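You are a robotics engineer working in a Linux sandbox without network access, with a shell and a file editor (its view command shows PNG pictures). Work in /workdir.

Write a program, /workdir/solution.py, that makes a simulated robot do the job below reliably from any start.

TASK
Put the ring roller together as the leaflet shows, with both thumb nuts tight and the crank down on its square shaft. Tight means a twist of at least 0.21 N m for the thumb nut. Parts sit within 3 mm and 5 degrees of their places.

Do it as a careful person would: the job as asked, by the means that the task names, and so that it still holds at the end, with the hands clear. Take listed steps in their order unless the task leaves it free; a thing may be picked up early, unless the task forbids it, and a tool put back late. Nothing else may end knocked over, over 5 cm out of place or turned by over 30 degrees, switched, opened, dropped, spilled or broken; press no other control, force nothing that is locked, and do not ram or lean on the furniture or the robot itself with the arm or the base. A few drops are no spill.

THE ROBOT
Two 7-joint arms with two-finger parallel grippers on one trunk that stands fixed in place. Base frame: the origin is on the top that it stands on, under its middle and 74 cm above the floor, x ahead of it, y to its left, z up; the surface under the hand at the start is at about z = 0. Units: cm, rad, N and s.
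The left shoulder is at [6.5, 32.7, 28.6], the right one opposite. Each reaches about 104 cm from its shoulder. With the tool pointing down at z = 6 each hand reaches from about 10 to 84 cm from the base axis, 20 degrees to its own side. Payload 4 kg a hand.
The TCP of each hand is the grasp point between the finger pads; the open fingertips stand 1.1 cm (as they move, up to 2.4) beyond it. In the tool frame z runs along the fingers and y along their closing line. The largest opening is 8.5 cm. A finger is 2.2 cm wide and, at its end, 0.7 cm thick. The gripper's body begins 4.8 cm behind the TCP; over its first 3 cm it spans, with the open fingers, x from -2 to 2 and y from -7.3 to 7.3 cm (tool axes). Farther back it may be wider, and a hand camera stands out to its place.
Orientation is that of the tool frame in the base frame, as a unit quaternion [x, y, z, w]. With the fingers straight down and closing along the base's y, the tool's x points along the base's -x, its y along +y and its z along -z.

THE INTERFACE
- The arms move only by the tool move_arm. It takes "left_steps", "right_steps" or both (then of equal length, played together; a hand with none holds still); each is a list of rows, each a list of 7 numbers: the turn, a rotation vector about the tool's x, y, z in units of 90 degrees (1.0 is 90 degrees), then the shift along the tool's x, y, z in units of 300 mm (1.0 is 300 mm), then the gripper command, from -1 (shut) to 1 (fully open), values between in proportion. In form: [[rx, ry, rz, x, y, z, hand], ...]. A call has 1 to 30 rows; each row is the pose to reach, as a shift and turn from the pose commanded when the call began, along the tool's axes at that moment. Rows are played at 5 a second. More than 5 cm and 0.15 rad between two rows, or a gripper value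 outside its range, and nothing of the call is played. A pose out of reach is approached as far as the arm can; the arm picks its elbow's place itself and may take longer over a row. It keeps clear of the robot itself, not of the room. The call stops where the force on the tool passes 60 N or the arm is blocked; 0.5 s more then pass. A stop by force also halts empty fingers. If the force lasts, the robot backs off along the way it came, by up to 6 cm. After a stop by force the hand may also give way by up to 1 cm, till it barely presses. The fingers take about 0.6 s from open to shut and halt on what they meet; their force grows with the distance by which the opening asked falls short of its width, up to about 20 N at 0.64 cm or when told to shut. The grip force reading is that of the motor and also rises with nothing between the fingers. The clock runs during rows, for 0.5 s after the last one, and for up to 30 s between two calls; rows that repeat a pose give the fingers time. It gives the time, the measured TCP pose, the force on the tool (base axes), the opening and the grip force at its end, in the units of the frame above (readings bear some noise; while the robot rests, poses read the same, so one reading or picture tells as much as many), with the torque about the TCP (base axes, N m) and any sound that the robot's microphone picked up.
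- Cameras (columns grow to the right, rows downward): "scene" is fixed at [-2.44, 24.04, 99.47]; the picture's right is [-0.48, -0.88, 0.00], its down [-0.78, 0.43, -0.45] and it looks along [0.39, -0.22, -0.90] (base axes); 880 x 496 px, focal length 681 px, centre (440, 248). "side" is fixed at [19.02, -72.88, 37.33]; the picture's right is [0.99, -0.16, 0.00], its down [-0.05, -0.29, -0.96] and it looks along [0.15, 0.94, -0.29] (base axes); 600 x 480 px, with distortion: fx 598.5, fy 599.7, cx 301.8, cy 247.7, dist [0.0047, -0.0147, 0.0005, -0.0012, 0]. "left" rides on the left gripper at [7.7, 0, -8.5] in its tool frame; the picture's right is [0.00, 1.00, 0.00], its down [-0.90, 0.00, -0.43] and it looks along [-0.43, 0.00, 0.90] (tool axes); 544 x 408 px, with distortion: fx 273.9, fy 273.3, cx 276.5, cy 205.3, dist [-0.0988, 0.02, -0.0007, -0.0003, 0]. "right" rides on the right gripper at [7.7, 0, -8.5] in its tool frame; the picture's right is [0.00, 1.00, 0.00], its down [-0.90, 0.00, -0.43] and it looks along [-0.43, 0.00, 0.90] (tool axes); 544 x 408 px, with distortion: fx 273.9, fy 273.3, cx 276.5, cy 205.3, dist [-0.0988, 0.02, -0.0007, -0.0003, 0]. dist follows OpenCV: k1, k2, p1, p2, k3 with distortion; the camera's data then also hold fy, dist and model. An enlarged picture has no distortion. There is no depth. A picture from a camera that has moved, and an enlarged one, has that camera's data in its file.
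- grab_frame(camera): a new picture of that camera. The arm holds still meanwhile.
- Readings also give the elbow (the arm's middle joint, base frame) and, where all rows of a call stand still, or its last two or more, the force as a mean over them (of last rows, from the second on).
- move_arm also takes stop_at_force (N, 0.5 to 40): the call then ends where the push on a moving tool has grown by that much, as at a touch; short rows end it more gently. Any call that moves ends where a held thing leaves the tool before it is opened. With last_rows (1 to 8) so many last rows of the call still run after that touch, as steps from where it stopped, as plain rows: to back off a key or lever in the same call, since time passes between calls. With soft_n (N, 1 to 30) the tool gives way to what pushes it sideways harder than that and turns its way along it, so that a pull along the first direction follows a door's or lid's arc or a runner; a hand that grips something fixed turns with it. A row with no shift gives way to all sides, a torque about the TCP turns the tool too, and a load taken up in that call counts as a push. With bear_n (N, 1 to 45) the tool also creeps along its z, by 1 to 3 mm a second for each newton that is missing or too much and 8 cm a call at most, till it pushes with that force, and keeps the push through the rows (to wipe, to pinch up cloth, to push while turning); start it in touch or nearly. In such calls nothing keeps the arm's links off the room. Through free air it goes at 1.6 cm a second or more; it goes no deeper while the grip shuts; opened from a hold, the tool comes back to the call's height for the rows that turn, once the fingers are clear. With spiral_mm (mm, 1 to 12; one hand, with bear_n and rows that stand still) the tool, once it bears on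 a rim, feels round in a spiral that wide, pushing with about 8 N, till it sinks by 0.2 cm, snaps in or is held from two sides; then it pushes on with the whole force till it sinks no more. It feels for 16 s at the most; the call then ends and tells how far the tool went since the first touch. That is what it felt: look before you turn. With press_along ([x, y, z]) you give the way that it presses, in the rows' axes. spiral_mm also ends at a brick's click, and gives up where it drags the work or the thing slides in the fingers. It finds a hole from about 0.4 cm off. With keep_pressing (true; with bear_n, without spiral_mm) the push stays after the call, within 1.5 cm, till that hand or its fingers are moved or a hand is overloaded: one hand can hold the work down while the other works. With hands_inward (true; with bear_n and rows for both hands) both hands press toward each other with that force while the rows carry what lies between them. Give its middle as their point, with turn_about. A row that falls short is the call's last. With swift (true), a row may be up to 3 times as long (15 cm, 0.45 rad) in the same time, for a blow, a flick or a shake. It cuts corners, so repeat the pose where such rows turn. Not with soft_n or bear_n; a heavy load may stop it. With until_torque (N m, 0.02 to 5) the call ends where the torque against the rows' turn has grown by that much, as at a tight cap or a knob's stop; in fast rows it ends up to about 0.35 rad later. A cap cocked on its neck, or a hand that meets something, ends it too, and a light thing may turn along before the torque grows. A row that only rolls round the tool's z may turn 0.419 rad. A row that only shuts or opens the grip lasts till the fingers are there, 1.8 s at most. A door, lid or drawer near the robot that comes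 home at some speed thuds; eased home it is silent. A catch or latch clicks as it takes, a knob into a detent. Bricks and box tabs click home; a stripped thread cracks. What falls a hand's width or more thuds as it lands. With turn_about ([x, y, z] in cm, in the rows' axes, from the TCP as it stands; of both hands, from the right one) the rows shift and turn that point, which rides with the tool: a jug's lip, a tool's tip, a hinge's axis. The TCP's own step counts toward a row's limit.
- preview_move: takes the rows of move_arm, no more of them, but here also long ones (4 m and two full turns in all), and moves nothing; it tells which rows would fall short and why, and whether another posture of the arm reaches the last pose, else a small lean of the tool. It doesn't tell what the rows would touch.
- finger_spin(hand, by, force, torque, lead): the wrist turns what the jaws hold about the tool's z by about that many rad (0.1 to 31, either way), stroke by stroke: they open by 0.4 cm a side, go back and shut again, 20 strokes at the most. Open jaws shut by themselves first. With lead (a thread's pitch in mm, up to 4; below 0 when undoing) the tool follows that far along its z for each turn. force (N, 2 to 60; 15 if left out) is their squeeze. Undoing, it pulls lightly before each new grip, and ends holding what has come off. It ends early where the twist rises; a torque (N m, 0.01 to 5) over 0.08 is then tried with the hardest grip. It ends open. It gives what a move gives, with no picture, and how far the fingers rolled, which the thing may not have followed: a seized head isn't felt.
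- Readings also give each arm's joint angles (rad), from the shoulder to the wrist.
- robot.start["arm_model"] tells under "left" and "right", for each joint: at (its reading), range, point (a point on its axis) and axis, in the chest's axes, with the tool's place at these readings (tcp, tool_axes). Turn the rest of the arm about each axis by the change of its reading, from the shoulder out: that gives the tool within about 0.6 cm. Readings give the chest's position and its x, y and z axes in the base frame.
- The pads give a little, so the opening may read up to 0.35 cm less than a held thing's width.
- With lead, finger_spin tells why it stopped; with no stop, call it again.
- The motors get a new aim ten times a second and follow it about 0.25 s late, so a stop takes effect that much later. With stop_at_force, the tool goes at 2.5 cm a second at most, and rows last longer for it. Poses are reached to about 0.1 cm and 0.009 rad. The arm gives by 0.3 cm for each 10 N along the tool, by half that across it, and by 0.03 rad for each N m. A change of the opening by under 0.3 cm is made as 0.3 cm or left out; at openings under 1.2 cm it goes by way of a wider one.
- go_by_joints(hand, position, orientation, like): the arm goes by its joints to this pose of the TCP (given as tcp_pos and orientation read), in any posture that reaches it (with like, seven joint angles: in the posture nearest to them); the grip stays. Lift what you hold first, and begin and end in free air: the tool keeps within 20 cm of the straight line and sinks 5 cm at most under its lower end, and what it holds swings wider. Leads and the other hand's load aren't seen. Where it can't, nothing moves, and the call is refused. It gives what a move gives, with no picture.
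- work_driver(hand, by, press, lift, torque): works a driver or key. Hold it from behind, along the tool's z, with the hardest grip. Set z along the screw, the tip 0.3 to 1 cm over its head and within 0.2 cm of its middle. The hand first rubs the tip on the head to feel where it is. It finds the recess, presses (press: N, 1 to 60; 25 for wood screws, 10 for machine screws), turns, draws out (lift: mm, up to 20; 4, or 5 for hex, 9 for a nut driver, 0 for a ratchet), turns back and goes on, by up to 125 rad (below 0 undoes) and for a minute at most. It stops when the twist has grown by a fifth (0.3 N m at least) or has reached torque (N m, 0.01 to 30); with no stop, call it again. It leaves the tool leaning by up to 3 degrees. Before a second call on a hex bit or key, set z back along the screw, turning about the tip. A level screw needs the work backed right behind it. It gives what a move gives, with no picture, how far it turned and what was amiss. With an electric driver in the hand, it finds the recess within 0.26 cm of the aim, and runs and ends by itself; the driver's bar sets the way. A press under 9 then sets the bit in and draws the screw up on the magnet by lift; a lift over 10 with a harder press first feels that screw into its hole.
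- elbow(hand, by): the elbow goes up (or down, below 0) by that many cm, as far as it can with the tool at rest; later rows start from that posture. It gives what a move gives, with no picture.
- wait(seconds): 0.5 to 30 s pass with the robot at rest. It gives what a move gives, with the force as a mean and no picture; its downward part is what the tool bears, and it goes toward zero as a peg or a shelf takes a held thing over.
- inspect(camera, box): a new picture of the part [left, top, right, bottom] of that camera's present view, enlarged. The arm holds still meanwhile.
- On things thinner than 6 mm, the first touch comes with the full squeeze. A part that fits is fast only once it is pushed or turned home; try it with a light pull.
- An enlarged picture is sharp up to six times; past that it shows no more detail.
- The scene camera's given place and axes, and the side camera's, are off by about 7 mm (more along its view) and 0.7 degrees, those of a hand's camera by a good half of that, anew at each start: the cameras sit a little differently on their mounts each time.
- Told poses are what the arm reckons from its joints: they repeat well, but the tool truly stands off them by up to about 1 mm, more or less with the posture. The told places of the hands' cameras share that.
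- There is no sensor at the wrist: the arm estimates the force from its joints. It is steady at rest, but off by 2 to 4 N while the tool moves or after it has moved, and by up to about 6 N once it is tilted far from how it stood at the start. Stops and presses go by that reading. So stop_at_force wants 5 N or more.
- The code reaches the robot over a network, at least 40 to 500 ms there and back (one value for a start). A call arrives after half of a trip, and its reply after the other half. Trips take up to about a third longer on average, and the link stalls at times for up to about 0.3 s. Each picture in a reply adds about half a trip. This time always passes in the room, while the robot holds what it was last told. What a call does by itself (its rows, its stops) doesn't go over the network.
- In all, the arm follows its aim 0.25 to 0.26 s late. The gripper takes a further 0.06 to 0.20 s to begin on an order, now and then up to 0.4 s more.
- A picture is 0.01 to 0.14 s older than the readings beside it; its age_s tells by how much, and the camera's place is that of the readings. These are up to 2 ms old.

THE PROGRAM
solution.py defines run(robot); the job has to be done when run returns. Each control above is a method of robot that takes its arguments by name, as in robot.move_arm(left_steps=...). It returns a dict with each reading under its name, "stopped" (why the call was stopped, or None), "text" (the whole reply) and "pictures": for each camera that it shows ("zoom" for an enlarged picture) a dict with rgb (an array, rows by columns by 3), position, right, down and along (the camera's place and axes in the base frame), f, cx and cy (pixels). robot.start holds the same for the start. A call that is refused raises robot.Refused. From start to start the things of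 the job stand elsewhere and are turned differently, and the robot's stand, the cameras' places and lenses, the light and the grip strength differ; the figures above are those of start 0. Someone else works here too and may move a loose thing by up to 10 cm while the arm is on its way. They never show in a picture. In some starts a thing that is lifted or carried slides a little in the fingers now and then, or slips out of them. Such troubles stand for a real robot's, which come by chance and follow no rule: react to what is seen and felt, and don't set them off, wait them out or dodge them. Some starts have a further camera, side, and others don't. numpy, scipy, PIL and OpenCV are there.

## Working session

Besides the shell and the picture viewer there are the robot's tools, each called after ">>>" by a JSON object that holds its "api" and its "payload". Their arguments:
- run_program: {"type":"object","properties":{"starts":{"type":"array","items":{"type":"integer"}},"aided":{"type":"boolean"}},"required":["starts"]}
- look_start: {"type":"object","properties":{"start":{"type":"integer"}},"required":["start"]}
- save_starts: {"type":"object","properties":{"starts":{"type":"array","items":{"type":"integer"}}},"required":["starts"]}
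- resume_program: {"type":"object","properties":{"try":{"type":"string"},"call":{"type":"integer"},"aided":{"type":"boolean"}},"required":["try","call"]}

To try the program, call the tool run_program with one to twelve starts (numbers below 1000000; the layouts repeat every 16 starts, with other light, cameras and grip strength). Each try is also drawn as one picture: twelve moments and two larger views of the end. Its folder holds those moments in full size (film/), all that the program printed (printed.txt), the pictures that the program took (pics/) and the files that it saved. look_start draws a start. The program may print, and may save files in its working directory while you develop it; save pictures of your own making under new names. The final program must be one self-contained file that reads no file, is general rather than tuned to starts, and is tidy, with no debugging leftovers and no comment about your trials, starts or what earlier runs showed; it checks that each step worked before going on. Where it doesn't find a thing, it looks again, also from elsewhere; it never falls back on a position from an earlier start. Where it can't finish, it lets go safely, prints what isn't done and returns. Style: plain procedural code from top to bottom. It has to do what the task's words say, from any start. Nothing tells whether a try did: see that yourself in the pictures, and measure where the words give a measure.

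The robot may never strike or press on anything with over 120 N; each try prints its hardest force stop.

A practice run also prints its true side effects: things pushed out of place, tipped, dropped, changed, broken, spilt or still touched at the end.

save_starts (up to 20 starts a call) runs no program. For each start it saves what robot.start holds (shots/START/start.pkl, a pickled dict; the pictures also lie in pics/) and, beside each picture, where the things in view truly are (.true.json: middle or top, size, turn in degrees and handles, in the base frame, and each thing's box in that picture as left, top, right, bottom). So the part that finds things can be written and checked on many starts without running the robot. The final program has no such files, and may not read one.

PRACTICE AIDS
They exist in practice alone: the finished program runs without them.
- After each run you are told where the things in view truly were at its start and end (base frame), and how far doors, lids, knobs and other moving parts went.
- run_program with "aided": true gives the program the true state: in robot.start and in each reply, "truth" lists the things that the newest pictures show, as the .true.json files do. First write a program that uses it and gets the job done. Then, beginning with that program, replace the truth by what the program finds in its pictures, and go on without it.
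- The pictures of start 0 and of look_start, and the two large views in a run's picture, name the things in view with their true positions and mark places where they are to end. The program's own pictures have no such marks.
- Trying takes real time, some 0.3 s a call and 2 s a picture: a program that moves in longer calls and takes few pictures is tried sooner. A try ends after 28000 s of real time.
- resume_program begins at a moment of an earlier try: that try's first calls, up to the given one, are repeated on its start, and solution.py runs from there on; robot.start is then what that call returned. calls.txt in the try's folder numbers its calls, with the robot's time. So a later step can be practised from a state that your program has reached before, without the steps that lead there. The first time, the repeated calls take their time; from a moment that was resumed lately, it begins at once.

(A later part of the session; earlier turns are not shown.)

View /workdir/runs/002_start1/pics/000_scene.png

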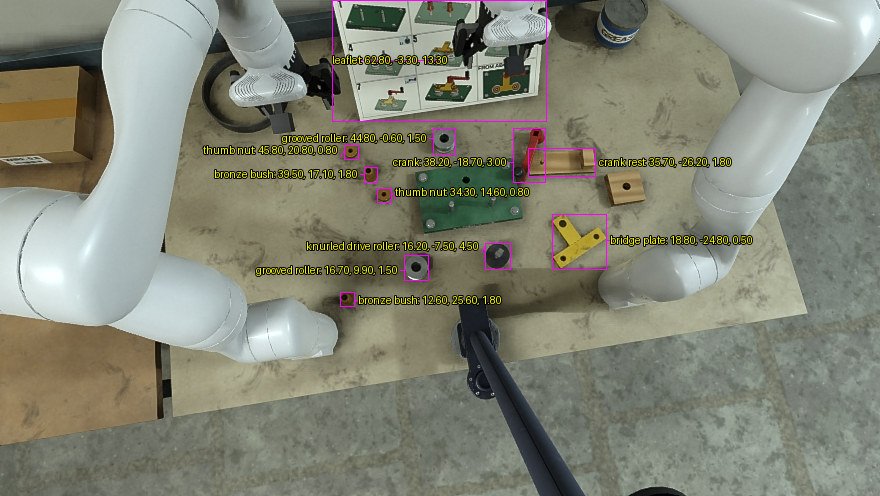

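```bash
cd /workdir; cat > truth_table.py <<'E'
import json,glob,sys,pickle
import numpy as np
for s in map(int,sys.argv[1:]):
    seen={}
    for f in sorted(glob.glob(f'shots/{s}/pics/*.true.json')):
        for t in json.load(open(f))['things']:
            seen[(t['name'],tuple(t['centre']))]=t
    d=pickle.load(open(f'shots/{s}/start.pkl','rb'))
    print('== start',s,list(d['pictures']),'scene',d['pictures']['scene']['position'],d['pictures']['scene']['f'],'L',d['left_tcp_pos'],'R',d['right_tcp_pos'],d['chest position'], d['pictures']['left']['f'])
    for k in sorted(seen):
        t=seen[k]
        print('  ',t['name'].ljust(22),t['centre'],t['size'],'yaw',t['yaw'],'tilt',t['tilt'],t['foot_top_z'],{a:b for a,b in t.items() if a not in('name','centre','size','yaw','tilt','foot_top_z','box')} or '')
E
python3 truth_table.py 0 1 2 3 4 5 6 7 8 9 10 11 12 13 14 15
```

```text
== start 0 ['scene', 'right', 'left', 'side'] scene [-2.44 24.04 99.47] 681.4 L [38.17, 25.79, 35.36] R [45.1, -8.97, 28.23] [-0.02, 0.0, 28.57] 273.9
   bridge plate           [14.1, -14.9, 0.5] [12.4, 9.7, 1.0] yaw 9.0 tilt 0 [0.0, 1.0] 
   bronze bush            [38.4, 34.3, 1.8] [2.9, 2.9, 3.5] yaw 13.0 tilt 0 [0.0, 3.5] 
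   bronze bush            [38.5, 23.0, 1.8] [2.9, 2.9, 3.5] yaw 132.0 tilt 0 [0.0, 3.5] 
   crank                  [41.8, -17.6, 5.1] [12.6, 2.8, 7.8] yaw -112.0 tilt 0 [1.2, 9.0] 
   crank rest             [40.2, -14.0, 1.8] [15.0, 5.2, 3.6] yaw -58.0 tilt 0 [0.0, 3.6] 
   grease tin             [67.0, -36.0, 4.3] [9.9, 9.9, 8.5] yaw -102.0 tilt 0 [0.0, 8.5] 
   grooved roller         [18.1, 6.7, 1.5] [5.0, 5.0, 3.0] yaw 41.0 tilt 0 [0.0, 3.0] 
   grooved roller         [26.6, 23.5, 1.5] [5.0, 5.0, 3.0] yaw 37.0 tilt 0 [0.0, 3.0] 
   knurled drive roller   [17.9, -2.4, 2.5] [5.0, 5.0, 8.9] yaw 85.0 tilt 90 [-0.9, 5.8] 
   leaflet                [60.5, 13.5, 13.3] [42.0, 19.3, 26.5] yaw -82.0 tilt 0 [0.0, 26.5] 
   roller rest            [27.5, -29.0, 1.1] [7.2, 7.2, 2.2] yaw -90.0 tilt 0 [0.0, 2.2] 
   thumb nut              [18.0, 15.1, 0.8] [3.0, 3.0, 1.5] yaw 177.0 tilt 0 [0.0, 1.5] 
   thumb nut              [35.0, 43.5, 0.8] [3.0, 3.0, 1.5] yaw -82.0 tilt 0 [0.0, 1.5] 
== start 1 ['scene', 'right', 'left', 'side'] scene [ -1.2    7.47 103.86] 483.0 L [39.3, 23.79, 34.94] R [45.06, -9.2, 31.54] [-0.01, 0.0, 28.57] 273.9
   bridge plate           [18.8, -24.8, 0.5] [12.4, 9.7, 1.0] yaw -66.0 tilt 0 [0.0, 1.0] 
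   bronze bush            [12.6, 25.6, 1.8] [2.9, 2.9, 3.5] yaw -37.0 tilt 0 [0.0, 3.5] 
   bronze bush            [39.5, 17.1, 1.8] [2.9, 2.9, 3.5] yaw -179.0 tilt 0 [0.0, 3.5] 
   crank                  [38.2, -18.7, 3.0] [12.6, 2.8, 7.8] yaw 153.0 tilt 24 [-2.4, 8.5] 
   crank rest             [35.7, -26.2, 1.8] [15.0, 5.2, 3.6] yaw -96.0 tilt 0 [0.0, 3.6] 
   grooved roller         [16.7, 9.9, 1.5] [5.0, 5.0, 3.0] yaw -127.0 tilt 0 [0.0, 3.0] 
   grooved roller         [44.8, -0.6, 1.5] [5.0, 5.0, 3.0] yaw -71.0 tilt 0 [0.0, 3.0] 
   knurled drive roller   [16.2, -7.5, 4.5] [5.0, 5.0, 8.9] yaw -45.0 tilt 0 [0.0, 8.9] 
   leaflet                [62.8, -3.3, 13.3] [42.0, 19.3, 26.5] yaw -90.0 tilt 0 [0.0, 26.5] 
   thumb nut              [34.3, 14.6, 0.8] [3.0, 3.0, 1.5] yaw 94.0 tilt 0 [0.0, 1.5] 
   thumb nut              [45.8, 20.8, 0.8] [3.0, 3.0, 1.5] yaw -92.0 tilt 0 [0.0, 1.5] 
== start 2 ['scene', 'right', 'left', 'side'] scene [ 13.53   9.25 110.28] 375.4 L [51.36, 17.81, 27.18] R [43.37, -15.28, 30.78] [0.01, 0.01, 28.57] 273.9
   bridge plate           [29.2, -22.8, 0.5] [12.4, 9.7, 1.0] yaw -107.0 tilt 0 [0.0, 1.0] 
   bronze bush            [21.7, 37.2, 1.8] [2.9, 2.9, 3.5] yaw 38.0 tilt 0 [0.0, 3.5] 
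   bronze bush            [26.5, 31.7, 1.8] [2.9, 2.9, 3.5] yaw 1.0 tilt 0 [0.0, 3.5] 
   crank                  [39.4, -39.4, 2.9] [12.6, 2.8, 7.8] yaw 171.0 tilt 14 [-2.4, 8.2] 
   crank rest             [40.5, -27.5, 1.8] [15.0, 5.2, 3.6] yaw -90.0 tilt 0 [0.0, 3.6] 
   grooved roller         [6.2, 9.1, 1.5] [5.0, 5.0, 3.0] yaw -87.0 tilt 0 [0.0, 3.0] 
   grooved roller         [45.2, 27.5, 1.5] [5.0, 5.0, 3.0] yaw 103.0 tilt 0 [0.0, 3.0] 
   knurled drive roller   [19.8, -35.9, 4.5] [5.0, 5.0, 8.9] yaw -39.0 tilt 0 [0.0, 8.9] 
   leaflet                [62.3, -1.9, 13.3] [42.0, 19.3, 26.5] yaw -85.0 tilt 0 [0.0, 26.5] 
   rolled steel ring      [63.9, 42.9, 2.4] [19.3, 19.3, 1.6] yaw -79.0 tilt 0 [1.6, 3.2] 
   rolled steel ring      [64.0, 43.0, 0.8] [19.3, 19.3, 1.6] yaw -90.0 tilt 0 [0.0, 1.6] 
   roller rest            [27.5, -39.0, 1.1] [7.2, 7.2, 2.2] yaw -90.0 tilt 0 [0.0, 2.2] 
   thumb nut              [35.1, 12.5, 0.8] [3.0, 3.0, 1.5] yaw 136.0 tilt 0 [0.0, 1.5] 
   thumb nut              [42.7, 12.5, 0.8] [3.0, 3.0, 1.5] yaw 67.0 tilt 0 [0.0, 1.5] 
== start 3 ['scene', 'right', 'left', 'side'] scene [-21.39   6.63 140.36] 681.4 L [42.09, 18.53, 35.28] R [36.09, -10.66, 35.89] [-0.01, 0.03, 28.56] 273.9
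   bridge plate           [21.3, -26.5, 0.5] [12.4, 9.7, 1.0] yaw 2.0 tilt 0 [0.0, 1.0] 
   bronze bush            [13.2, 27.4, 1.8] [2.9, 2.9, 3.5] yaw 52.0 tilt 0 [0.0, 3.5] 
   bronze bush            [48.6, 14.9, 1.8] [2.9, 2.9, 3.5] yaw -75.0 tilt 0 [0.0, 3.5] 
   crank                  [15.7, -18.8, 2.9] [12.6, 2.8, 7.8] yaw 53.0 tilt 14 [-2.4, 8.2] 
   crank rest             [40.5, -27.5, 1.8] [15.0, 5.2, 3.6] yaw -90.0 tilt 0 [0.0, 3.6] 
   grooved roller         [14.5, 10.0, 1.5] [5.0, 5.0, 3.0] yaw -156.0 tilt 0 [0.0, 3.0] 
   grooved roller         [40.0, 15.0, 1.5] [5.0, 5.0, 3.0] yaw 144.0 tilt 0 [0.0, 3.0] 
   knurled drive roller   [41.7, -42.3, 4.5] [5.0, 5.0, 8.9] yaw -127.0 tilt 0 [0.0, 8.9] 
   leaflet                [60.4, -16.2, 13.3] [42.0, 19.3, 26.5] yaw -97.0 tilt 0 [0.0, 26.5] 
   thumb nut              [22.1, 28.1, 0.8] [3.0, 3.0, 1.5] yaw -7.0 tilt 0 [0.0, 1.5] 
   thumb nut              [43.5, 30.9, 0.8] [3.0, 3.0, 1.5] yaw -85.0 tilt 0 [0.0, 1.5] 
== start 4 ['scene', 'right', 'left', 'side'] scene [-9.17  5.61 97.27] 620.1 L [41.53, 35.1, 29.43] R [37.44, -3.63, 32.16] [-0.02, -0.01, 28.59] 273.9
   bridge plate           [9.5, -17.3, 0.5] [12.4, 9.7, 1.0] yaw 153.0 tilt 0 [0.0, 1.0] 
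   bronze bush            [16.7, 1.9, 1.8] [2.9, 2.9, 3.5] yaw 41.0 tilt 0 [0.0, 3.5] 
   bronze bush            [19.2, 31.9, 1.8] [2.9, 2.9, 3.5] yaw 41.0 tilt 0 [0.0, 3.5] 
   crank                  [45.0, -7.1, 2.9] [12.6, 2.8, 7.8] yaw 101.0 tilt 14 [-2.4, 8.2] 
   crank rest             [40.5, -27.5, 1.8] [15.0, 5.2, 3.6] yaw -90.0 tilt 0 [0.0, 3.6] 
   grooved roller         [21.5, 10.5, 1.5] [5.0, 5.0, 3.0] yaw 95.0 tilt 0 [0.0, 3.0] 
   grooved roller         [41.6, 8.1, 1.5] [5.0, 5.0, 3.0] yaw 109.0 tilt 0 [0.0, 3.0] 
   knurled drive roller   [29.7, -17.7, 4.5] [5.0, 5.0, 8.9] yaw -168.0 tilt 0 [0.0, 8.9] 
   leaflet                [61.9, 4.1, 13.3] [42.0, 19.3, 26.5] yaw -92.0 tilt 0 [0.0, 26.5] 
   rolled steel ring      [63.9, 42.9, 2.4] [19.3, 19.3, 1.6] yaw -79.0 tilt 0 [1.6, 3.2] 
   rolled steel ring      [64.0, 43.0, 0.8] [19.3, 19.3, 1.6] yaw -90.0 tilt 0 [0.0, 1.6] 
   thumb nut              [39.7, 16.3, 0.8] [3.0, 3.0, 1.5] yaw -147.0 tilt 0 [0.0, 1.5] 
   thumb nut              [40.0, 36.3, 0.8] [3.0, 3.0, 1.5] yaw 154.0 tilt 0 [0.0, 1.5] 
== start 5 ['scene', 'right', 'left', 'side'] scene [ 49.71  11.22 140.95] 681.4 L [37.39, 43.66, 36.41] R [37.31, 4.63, 29.76] [-0.01, 0.02, 28.59] 273.9
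   bridge plate           [17.8, -5.1, 0.5] [12.4, 9.7, 1.0] yaw 8.0 tilt 0 [0.0, 1.0] 
   bronze bush            [14.7, 20.4, 1.8] [2.9, 2.9, 3.5] yaw -138.0 tilt 0 [0.0, 3.5] 
   bronze bush            [20.7, 9.5, 1.8] [2.9, 2.9, 3.5] yaw -74.0 tilt 0 [0.0, 3.5] 
   crank                  [35.9, 22.9, 3.8] [12.6, 2.8, 7.8] yaw 147.0 tilt 2 [-0.4, 7.9] 
   crank rest             [40.5, -7.5, 1.8] [15.0, 5.2, 3.6] yaw -90.0 tilt 0 [0.0, 3.6] 
   grooved roller         [11.5, 44.9, 1.5] [5.0, 5.0, 3.0] yaw -75.0 tilt 0 [0.0, 3.0] 
   grooved roller         [30.1, 33.7, 1.5] [5.0, 5.0, 3.0] yaw 14.0 tilt 0 [0.0, 3.0] 
   knurled drive roller   [40.9, -20.1, 4.5] [5.0, 5.0, 8.9] yaw 169.0 tilt 0 [0.0, 8.9] 
   leaflet                [60.7, 6.0, 13.3] [42.0, 19.3, 26.5] yaw -84.0 tilt 0 [0.0, 26.5] 
   roller rest            [27.5, -19.0, 1.1] [7.2, 7.2, 2.2] yaw -90.0 tilt 0 [0.0, 2.2] 
   thumb nut              [26.7, 42.1, 0.8] [3.0, 3.0, 1.5] yaw -28.0 tilt 0 [0.0, 1.5] 
   thumb nut              [27.9, 51.3, 0.8] [3.0, 3.0, 1.5] yaw -173.0 tilt 0 [0.0, 1.5] 
== start 6 ['scene', 'right', 'left', 'side'] scene [  8.56   7.63 107.43] 596.0 L [49.41, 22.61, 27.55] R [36.12, -10.46, 37.63] [-0.02, -0.0, 28.59] 273.9
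   bridge plate           [14.6, -13.6, 0.5] [12.4, 9.7, 1.0] yaw 128.0 tilt 0 [0.0, 1.0] 
   bronze bush            [17.8, 15.0, 1.8] [2.9, 2.9, 3.5] yaw 77.0 tilt 0 [0.0, 3.5] 
   bronze bush            [43.6, 0.6, 1.8] [2.9, 2.9, 3.5] yaw 133.0 tilt 0 [0.0, 3.5] 
   crank                  [41.4, -11.3, 1.3] [12.6, 2.8, 7.8] yaw 153.0 tilt 90 [-0.3, 2.8] 
   crank rest             [37.1, -21.1, 1.8] [15.0, 5.2, 3.6] yaw -100.0 tilt 0 [0.0, 3.6] 
   grooved roller         [5.5, 21.5, 1.5] [5.0, 5.0, 3.0] yaw -38.0 tilt 0 [0.0, 3.0] 
   grooved roller         [26.2, 27.9, 1.5] [5.0, 5.0, 3.0] yaw -32.0 tilt 0 [0.0, 3.0] 
   knurled drive roller   [18.0, -29.3, 4.5] [5.0, 5.0, 8.9] yaw -58.0 tilt 0 [0.0, 8.9] 
   leaflet                [60.9, 2.4, 13.3] [42.0, 19.3, 26.5] yaw -88.0 tilt 0 [0.0, 26.5] 
   rolled steel ring      [63.9, 52.9, 2.4] [19.3, 19.3, 1.6] yaw -79.0 tilt 0 [1.6, 3.2] 
   rolled steel ring      [64.0, 53.0, 0.8] [19.3, 19.3, 1.6] yaw -90.0 tilt 0 [0.0, 1.6] 
   roller rest            [27.5, -29.0, 1.1] [7.2, 7.2, 2.2] yaw -90.0 tilt 0 [0.0, 2.2] 
   thumb nut              [23.8, 36.4, 0.8] [3.0, 3.0, 1.5] yaw -135.0 tilt 0 [0.0, 1.5] 
   thumb nut              [32.7, 35.7, 0.8] [3.0, 3.0, 1.5] yaw -78.0 tilt 0 [0.0, 1.5] 
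== start 7 ['scene', 'right', 'left', 'side'] scene [ -4.61   7.38 110.32] 681.4 L [45.91, 2.49, 37.74] R [49.64, -45.65, 29.37] [0.0, -0.0, 28.57] 273.9
   bridge plate           [27.6, -23.0, 0.5] [12.4, 9.7, 1.0] yaw 137.0 tilt 0 [0.0, 1.0] 
   bronze bush            [14.3, -19.3, 1.8] [2.9, 2.9, 3.5] yaw 149.0 tilt 0 [0.0, 3.5] 
   bronze bush            [29.9, 36.0, 1.8] [2.9, 2.9, 3.5] yaw -167.0 tilt 0 [0.0, 3.5] 
   crank                  [25.9, -30.6, 2.9] [12.6, 2.8, 7.8] yaw -165.0 tilt 14 [-2.4, 8.2] 
   crank rest             [40.5, -27.5, 1.8] [15.0, 5.2, 3.6] yaw -90.0 tilt 0 [0.0, 3.6] 
   grease tin             [67.0, -46.0, 4.3] [9.9, 9.9, 8.5] yaw -102.0 tilt 0 [0.0, 8.5] 
   grooved roller         [18.9, -0.5, 1.5] [5.0, 5.0, 3.0] yaw -84.0 tilt 0 [0.0, 3.0] 
   grooved roller         [40.6, 28.7, 1.5] [5.0, 5.0, 3.0] yaw 138.0 tilt 0 [0.0, 3.0] 
   knurled drive roller   [27.5, -41.7, 2.5] [5.0, 5.0, 8.9] yaw -82.0 tilt 90 [-1.1, 6.0] 
   leaflet                [58.5, -1.7, 13.3] [42.0, 19.3, 26.5] yaw -78.0 tilt 0 [0.0, 26.5] 
   roller rest            [17.0, -41.5, 1.1] [7.2, 7.2, 2.2] yaw -82.0 tilt 0 [0.0, 2.2] 
   thumb nut              [17.1, 8.4, 0.8] [3.0, 3.0, 1.5] yaw 20.0 tilt 0 [0.0, 1.5] 
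   thumb nut              [23.2, 11.1, 0.8] [3.0, 3.0, 1.5] yaw -58.0 tilt 0 [0.0, 1.5] 
== start 8 ['scene', 'right', 'left', 'side'] scene [ 16.83  -7.5  111.03] 651.6 L [48.71, 39.44, 29.55] R [37.47, -3.2, 36.7] [-0.0, -0.0, 28.59] 273.9
   bridge plate           [28.5, -14.4, 0.5] [12.4, 9.7, 1.0] yaw -105.0 tilt 0 [0.0, 1.0] 
   bronze bush            [31.2, 39.0, 1.8] [2.9, 2.9, 3.5] yaw -43.0 tilt 0 [0.0, 3.5] 
   bronze bush            [34.1, 28.8, 1.8] [2.9, 2.9, 3.5] yaw 80.0 tilt 0 [0.0, 3.5] 
   crank                  [38.7, -6.3, 2.9] [12.6, 2.8, 7.8] yaw -133.0 tilt 14 [-2.4, 8.2] 
   crank rest             [40.5, -17.5, 1.8] [15.0, 5.2, 3.6] yaw -90.0 tilt 0 [0.0, 3.6] 
   grooved roller         [17.8, 12.7, 1.5] [5.0, 5.0, 3.0] yaw 74.0 tilt 0 [0.0, 3.0] 
   grooved roller         [48.3, 46.6, 1.5] [5.0, 5.0, 3.0] yaw -175.0 tilt 0 [0.0, 3.0] 
   knurled drive roller   [47.2, -33.6, 4.5] [5.0, 5.0, 8.9] yaw -25.0 tilt 0 [0.0, 8.9] 
   leaflet                [60.2, 1.0, 13.3] [42.0, 19.3, 26.5] yaw -99.0 tilt 0 [0.0, 26.5] 
   rolled steel ring      [63.9, 52.9, 2.4] [19.3, 19.3, 1.6] yaw -79.0 tilt 0 [1.6, 3.2] 
   rolled steel ring      [64.0, 53.0, 0.8] [19.3, 19.3, 1.6] yaw -90.0 tilt 0 [0.0, 1.6] 
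   thumb nut              [17.0, 36.3, 0.8] [3.0, 3.0, 1.5] yaw -106.0 tilt 0 [0.0, 1.5] 
   thumb nut              [40.3, 19.4, 0.8] [3.0, 3.0, 1.5] yaw -25.0 tilt 0 [0.0, 1.5] 
== start 9 ['scene', 'right', 'left', 'side'] scene [ -3.92   0.17 108.18] 420.5 L [38.03, 49.88, 34.85] R [45.29, 8.02, 31.38] [-0.02, -0.01, 28.56] 273.9
   bridge plate           [12.8, 16.1, 0.5] [12.4, 9.7, 1.0] yaw -145.0 tilt 0 [0.0, 1.0] 
   bronze bush            [39.4, 41.9, 1.8] [2.9, 2.9, 3.5] yaw 145.0 tilt 0 [0.0, 3.5] 
   bronze bush            [40.6, 32.6, 1.8] [2.9, 2.9, 3.5] yaw 67.0 tilt 0 [0.0, 3.5] 
   crank                  [41.1, 28.1, 2.9] [12.6, 2.8, 7.8] yaw 162.0 tilt 14 [-2.4, 8.2] 
   crank rest             [40.5, -7.5, 1.8] [15.0, 5.2, 3.6] yaw -90.0 tilt 0 [0.0, 3.6] 
   grooved roller         [23.0, 39.9, 1.5] [5.0, 5.0, 3.0] yaw 133.0 tilt 0 [0.0, 3.0] 
   grooved roller         [28.0, 61.2, 1.5] [5.0, 5.0, 3.0] yaw -143.0 tilt 0 [0.0, 3.0] 
   knurled drive roller   [13.0, -12.5, 4.5] [5.0, 5.0, 8.9] yaw -42.0 tilt 0 [0.0, 8.9] 
   leaflet                [61.7, 25.2, 13.3] [42.0, 19.3, 26.5] yaw -86.0 tilt 0 [0.0, 26.5] 
   rolled steel ring      [63.9, 62.9, 2.4] [19.3, 19.3, 1.6] yaw -79.0 tilt 0 [1.6, 3.2] 
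   rolled steel ring      [64.0, 63.0, 0.8] [19.3, 19.3, 1.6] yaw -90.0 tilt 0 [0.0, 1.6] 
   roller rest            [27.5, -19.0, 1.1] [7.2, 7.2, 2.2] yaw -90.0 tilt 0 [0.0, 2.2] 
   thumb nut              [19.8, 28.5, 0.8] [3.0, 3.0, 1.5] yaw 65.0 tilt 0 [0.0, 1.5] 
   thumb nut              [31.1, 42.7, 0.8] [3.0, 3.0, 1.5] yaw -66.0 tilt 0 [0.0, 1.5] 
== start 10 ['scene', 'right', 'left', 'side'] scene [ -0.48  -0.19 103.89] 681.4 L [41.81, 19.25, 30.48] R [43.6, -14.71, 33.94] [-0.01, 0.01, 28.57] 273.9
   bridge plate           [11.2, -17.0, 0.5] [12.4, 9.7, 1.0] yaw -98.0 tilt 0 [0.0, 1.0] 
   bronze bush            [28.7, 28.3, 1.8] [2.9, 2.9, 3.5] yaw -164.0 tilt 0 [0.0, 3.5] 
   bronze bush            [30.3, 33.2, 1.8] [2.9, 2.9, 3.5] yaw -172.0 tilt 0 [0.0, 3.5] 
   crank                  [37.8, -33.7, 2.9] [12.6, 2.8, 7.8] yaw -173.0 tilt 14 [-2.4, 8.2] 
   crank rest             [35.5, -22.5, 1.8] [15.0, 5.2, 3.6] yaw -90.0 tilt 0 [0.0, 3.6] 
   grease tin             [62.0, -41.0, 4.3] [9.9, 9.9, 8.5] yaw -102.0 tilt 0 [0.0, 8.5] 
   grooved roller         [14.9, 5.7, 1.5] [5.0, 5.0, 3.0] yaw 143.0 tilt 0 [0.0, 3.0] 
   grooved roller         [29.6, 20.8, 1.5] [5.0, 5.0, 3.0] yaw -92.0 tilt 0 [0.0, 3.0] 
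   knurled drive roller   [25.7, -22.0, 4.5] [5.0, 5.0, 8.9] yaw -155.0 tilt 0 [0.0, 8.9] 
   leaflet                [53.4, 3.2, 13.3] [42.0, 19.3, 26.5] yaw -90.0 tilt 0 [0.0, 26.5] 
   rolled steel ring      [58.9, 47.9, 2.4] [19.3, 19.3, 1.6] yaw -79.0 tilt 0 [1.6, 3.2] 
   rolled steel ring      [59.0, 48.0, 0.8] [19.3, 19.3, 1.6] yaw -90.0 tilt 0 [0.0, 1.6] 
   roller rest            [22.5, -34.0, 1.1] [7.2, 7.2, 2.2] yaw -90.0 tilt 0 [0.0, 2.2] 
   thumb nut              [4.7, 8.5, 0.8] [3.0, 3.0, 1.5] yaw 134.0 tilt 0 [0.0, 1.5] 
   thumb nut              [39.3, 5.7, 0.8] [3.0, 3.0, 1.5] yaw -162.0 tilt 0 [0.0, 1.5] 
== start 11 ['scene', 'right', 'left', 'side'] scene [  9.09  -0.76 103.16] 638.2 L [40.08, 47.62, 28.6] R [37.67, -0.64, 36.87] [-0.01, -0.0, 28.59] 273.9
   bridge plate           [16.0, 5.3, 0.5] [12.4, 9.7, 1.0] yaw 67.0 tilt 0 [0.0, 1.0] 
   bronze bush            [11.6, 26.4, 1.8] [2.9, 2.9, 3.5] yaw 102.0 tilt 0 [0.0, 3.5] 
   bronze bush            [44.9, 20.2, 1.8] [2.9, 2.9, 3.5] yaw -54.0 tilt 0 [0.0, 3.5] 
   crank                  [44.5, 3.2, 3.6] [12.6, 2.8, 7.8] yaw 59.0 tilt 21 [-2.3, 9.5] 
   crank rest             [42.5, 0.6, 1.8] [15.0, 5.2, 3.6] yaw -85.0 tilt 0 [0.0, 3.6] 
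   grooved roller         [9.4, 48.1, 1.5] [5.0, 5.0, 3.0] yaw 73.0 tilt 0 [0.0, 3.0] 
   grooved roller         [32.2, 50.9, 1.5] [5.0, 5.0, 3.0] yaw 17.0 tilt 0 [0.0, 3.0] 
   knurled drive roller   [31.1, 7.0, 4.5] [5.0, 5.0, 8.9] yaw 17.0 tilt 0 [0.0, 8.9] 
   leaflet                [64.4, 28.5, 13.3] [42.0, 19.3, 26.5] yaw -87.0 tilt 0 [0.0, 26.5] 
   rolled steel ring      [63.9, 72.9, 2.4] [19.3, 19.3, 1.6] yaw -79.0 tilt 0 [1.6, 3.2] 
   rolled steel ring      [64.0, 73.0, 0.8] [19.3, 19.3, 1.6] yaw -90.0 tilt 0 [0.0, 1.6] 
   roller rest            [27.5, -9.0, 1.1] [7.2, 7.2, 2.2] yaw -90.0 tilt 0 [0.0, 2.2] 
   thumb nut              [23.7, 63.4, 0.8] [3.0, 3.0, 1.5] yaw -105.0 tilt 0 [0.0, 1.5] 
   thumb nut              [46.1, 25.8, 0.8] [3.0, 3.0, 1.5] yaw -101.0 tilt 0 [0.0, 1.5] 
== start 12 ['scene', 'right', 'left', 'side'] scene [  2.16   9.81 103.42] 498.0 L [39.57, 23.44, 35.81] R [44.35, -12.13, 27.04] [-0.02, -0.02, 28.57] 273.9
   bridge plate           [20.0, -18.3, 0.5] [12.4, 9.7, 1.0] yaw -132.0 tilt 0 [0.0, 1.0] 
   bronze bush            [22.1, 29.0, 1.8] [2.9, 2.9, 3.5] yaw 159.0 tilt 0 [0.0, 3.5] 
   bronze bush            [39.4, 16.4, 1.8] [2.9, 2.9, 3.5] yaw 14.0 tilt 0 [0.0, 3.5] 
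   crank                  [16.6, -20.2, 2.9] [12.6, 2.8, 7.8] yaw -61.0 tilt 14 [-2.4, 8.2] 
   crank rest             [35.5, -22.5, 1.8] [15.0, 5.2, 3.6] yaw -90.0 tilt 0 [0.0, 3.6] 
   grease tin             [62.0, -41.0, 4.3] [9.9, 9.9, 8.5] yaw -102.0 tilt 0 [0.0, 8.5] 
   grooved roller         [11.0, 4.6, 1.5] [5.0, 5.0, 3.0] yaw 118.0 tilt 0 [0.0, 3.0] 
   grooved roller         [25.5, 21.2, 1.5] [5.0, 5.0, 3.0] yaw -100.0 tilt 0 [0.0, 3.0] 
   knurled drive roller   [35.7, -36.7, 4.5] [5.0, 5.0, 8.9] yaw -32.0 tilt 0 [0.0, 8.9] 
   leaflet                [55.4, 5.5, 13.3] [42.0, 19.3, 26.5] yaw -95.0 tilt 0 [0.0, 26.5] 
   roller rest            [22.5, -34.0, 1.1] [7.2, 7.2, 2.2] yaw -90.0 tilt 0 [0.0, 2.2] 
   thumb nut              [3.9, 22.9, 0.8] [3.0, 3.0, 1.5] yaw 92.0 tilt 0 [0.0, 1.5] 
   thumb nut              [9.6, 12.5, 0.8] [3.0, 3.0, 1.5] yaw -109.0 tilt 0 [0.0, 1.5] 
== start 13 ['scene', 'right', 'left', 'side'] scene [ -6.65   8.51 106.11] 649.9 L [36.74, 8.12, 34.1] R [50.15, -30.52, 26.92] [-0.01, -0.0, 28.6] 273.9
   bridge plate           [15.2, -6.3, 0.5] [12.4, 9.7, 1.0] yaw -131.0 tilt 0 [0.0, 1.0] 
   bronze bush            [19.6, -21.0, 1.8] [2.9, 2.9, 3.5] yaw 16.0 tilt 0 [0.0, 3.5] 
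   bronze bush            [27.3, 15.9, 1.8] [2.9, 2.9, 3.5] yaw 84.0 tilt 0 [0.0, 3.5] 
   crank                  [41.5, -14.7, 1.3] [12.6, 2.8, 7.8] yaw 64.0 tilt 90 [-0.3, 2.8] 
   crank rest             [40.5, -27.5, 1.8] [15.0, 5.2, 3.6] yaw -90.0 tilt 0 [0.0, 3.6] 
   grease tin             [67.0, -46.0, 4.3] [9.9, 9.9, 8.5] yaw -102.0 tilt 0 [0.0, 8.5] 
   grooved roller         [19.0, 20.5, 1.5] [5.0, 5.0, 3.0] yaw 23.0 tilt 0 [0.0, 3.0] 
   grooved roller         [39.6, 41.0, 1.5] [5.0, 5.0, 3.0] yaw -113.0 tilt 0 [0.0, 3.0] 
   knurled drive roller   [24.1, -27.5, 4.5] [5.0, 5.0, 8.9] yaw -71.0 tilt 0 [0.0, 8.9] 
   leaflet                [57.6, -8.3, 13.3] [42.0, 19.3, 26.5] yaw -94.0 tilt 0 [0.0, 26.5] 
   roller rest            [27.5, -39.0, 1.1] [7.2, 7.2, 2.2] yaw -90.0 tilt 0 [0.0, 2.2] 
   thumb nut              [33.4, 31.4, 0.8] [3.0, 3.0, 1.5] yaw 63.0 tilt 0 [0.0, 1.5] 
   thumb nut              [35.2, 23.3, 0.8] [3.0, 3.0, 1.5] yaw 25.0 tilt 0 [0.0, 1.5] 
== start 14 ['scene', 'right', 'left', 'side'] scene [ 73.44 -11.89 137.32] 681.4 L [45.09, -9.0, 26.8] R [41.76, -58.16, 27.04] [0.0, 0.02, 28.58] 273.9
   bridge plate           [36.1, -16.3, 0.5] [12.4, 9.7, 1.0] yaw 162.0 tilt 0 [0.0, 1.0] 
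   bronze bush            [19.2, -9.0, 1.8] [2.9, 2.9, 3.5] yaw -14.0 tilt 0 [0.0, 3.5] 
   bronze bush            [37.8, -52.6, 1.8] [2.9, 2.9, 3.5] yaw 75.0 tilt 0 [0.0, 3.5] 
   crank                  [49.5, -26.1, 2.9] [12.6, 2.8, 7.8] yaw -35.0 tilt 14 [-2.4, 8.2] 
   crank rest             [9.5, -2.5, 1.8] [15.0, 5.2, 3.6] yaw 90.0 tilt 0 [0.0, 3.6] 
   grooved roller         [22.9, -45.1, 1.5] [5.0, 5.0, 3.0] yaw 81.0 tilt 0 [0.0, 3.0] 
   grooved roller         [25.4, -59.1, 1.5] [5.0, 5.0, 3.0] yaw -52.0 tilt 0 [0.0, 3.0] 
   knurled drive roller   [6.9, -21.6, 4.5] [5.0, 5.0, 8.9] yaw 15.0 tilt 0 [0.0, 8.9] 
   roller rest            [22.5, 9.0, 1.1] [7.2, 7.2, 2.2] yaw 90.0 tilt 0 [0.0, 2.2] 
   thumb nut              [12.8, -55.7, 0.8] [3.0, 3.0, 1.5] yaw -72.0 tilt 0 [0.0, 1.5] 
   thumb nut              [34.1, -37.2, 0.8] [3.0, 3.0, 1.5] yaw -66.0 tilt 0 [0.0, 1.5] 
== start 15 ['scene', 'right', 'left', 'side'] scene [ -3.96  12.82 106.5 ] 603.1 L [43.5, 32.52, 31.59] R [37.43, -4.52, 32.71] [0.0, 0.01, 28.56] 273.9
   bridge plate           [17.1, -4.0, 0.5] [12.4, 9.7, 1.0] yaw 114.0 tilt 0 [0.0, 1.0] 
   bronze bush            [22.2, 28.8, 1.8] [2.9, 2.9, 3.5] yaw 29.0 tilt 0 [0.0, 3.5] 
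   bronze bush            [36.1, 30.6, 1.8] [2.9, 2.9, 3.5] yaw 102.0 tilt 0 [0.0, 3.5] 
   crank                  [22.4, -1.0, 3.5] [12.6, 2.8, 7.8] yaw -12.0 tilt 20 [-2.3, 9.3] 
   crank rest             [40.5, -7.5, 1.8] [15.0, 5.2, 3.6] yaw -90.0 tilt 0 [0.0, 3.6] 
   grooved roller         [43.0, 38.4, 1.5] [5.0, 5.0, 3.0] yaw 148.0 tilt 0 [0.0, 3.0] 
   grooved roller         [55.1, 43.8, 1.5] [5.0, 5.0, 3.0] yaw 4.0 tilt 0 [0.0, 3.0] 
   knurled drive roller   [30.7, -30.5, 2.5] [5.0, 5.0, 8.9] yaw 14.0 tilt 90 [-0.4, 5.3] 
   leaflet                [61.3, 16.2, 13.3] [42.0, 19.3, 26.5] yaw -86.0 tilt 0 [0.0, 26.5] 
   roller rest            [27.5, -21.2, 1.1] [7.2, 7.2, 2.2] yaw -76.0 tilt 0 [0.0, 2.2] 
   thumb nut              [26.0, 50.4, 0.8] [3.0, 3.0, 1.5] yaw 82.0 tilt 0 [0.0, 1.5] 
   thumb nut              [46.2, 12.3, 0.8] [3.0, 3.0, 1.5] yaw 60.0 tilt 0 [0.0, 1.5] 
```

```bash
cd /workdir; cat > mont.py <<'E'
import sys,cv2,numpy as np
def mont(files,out,cols=2,w=None,labels=None):
    ims=[cv2.imread(f) if isinstance(f,str) else f for f in files]
    if w: ims=[cv2.resize(i,(w,int(i.shape[0]*w/i.shape[1])),interpolation=cv2.INTER_AREA if w<i.shape[1] else cv2.INTER_CUBIC) for i in ims]
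    H=max(i.shape[0] for i in ims);W=max(i.shape[1] for i in ims)
    rows=(len(ims)+cols-1)//cols
    M=np.zeros((rows*H,cols*W,3),np.uint8)
    for k,i in enumerate(ims):
        i=i.copy()
        lab=labels[k] if labels else (files[k] if isinstance(files[k],str) else str(k))
        cv2.putText(i,lab[-40:],(3,14),0,0.45,(0,255,255),1)
        M[k//cols*H:k//cols*H+i.shape[0],k%cols*W:k%cols*W+i.shape[1]]=i
    cv2.imwrite(out,M)
if __name__=='__main__':
    mont(sys.argv[4:],sys.argv[1],int(sys.argv[2]),int(sys.argv[3]) or None)
E
mkdir -p v; python3 mont.py v/a.png 2 0 shots/{2,3,4,5,6,7}/pics/000_scene.png;python3 mont.py v/b.png 2 0 shots/{8,9,10,11,12,13,14,15}/pics/000_scene.png
```

```text
(no output)
```

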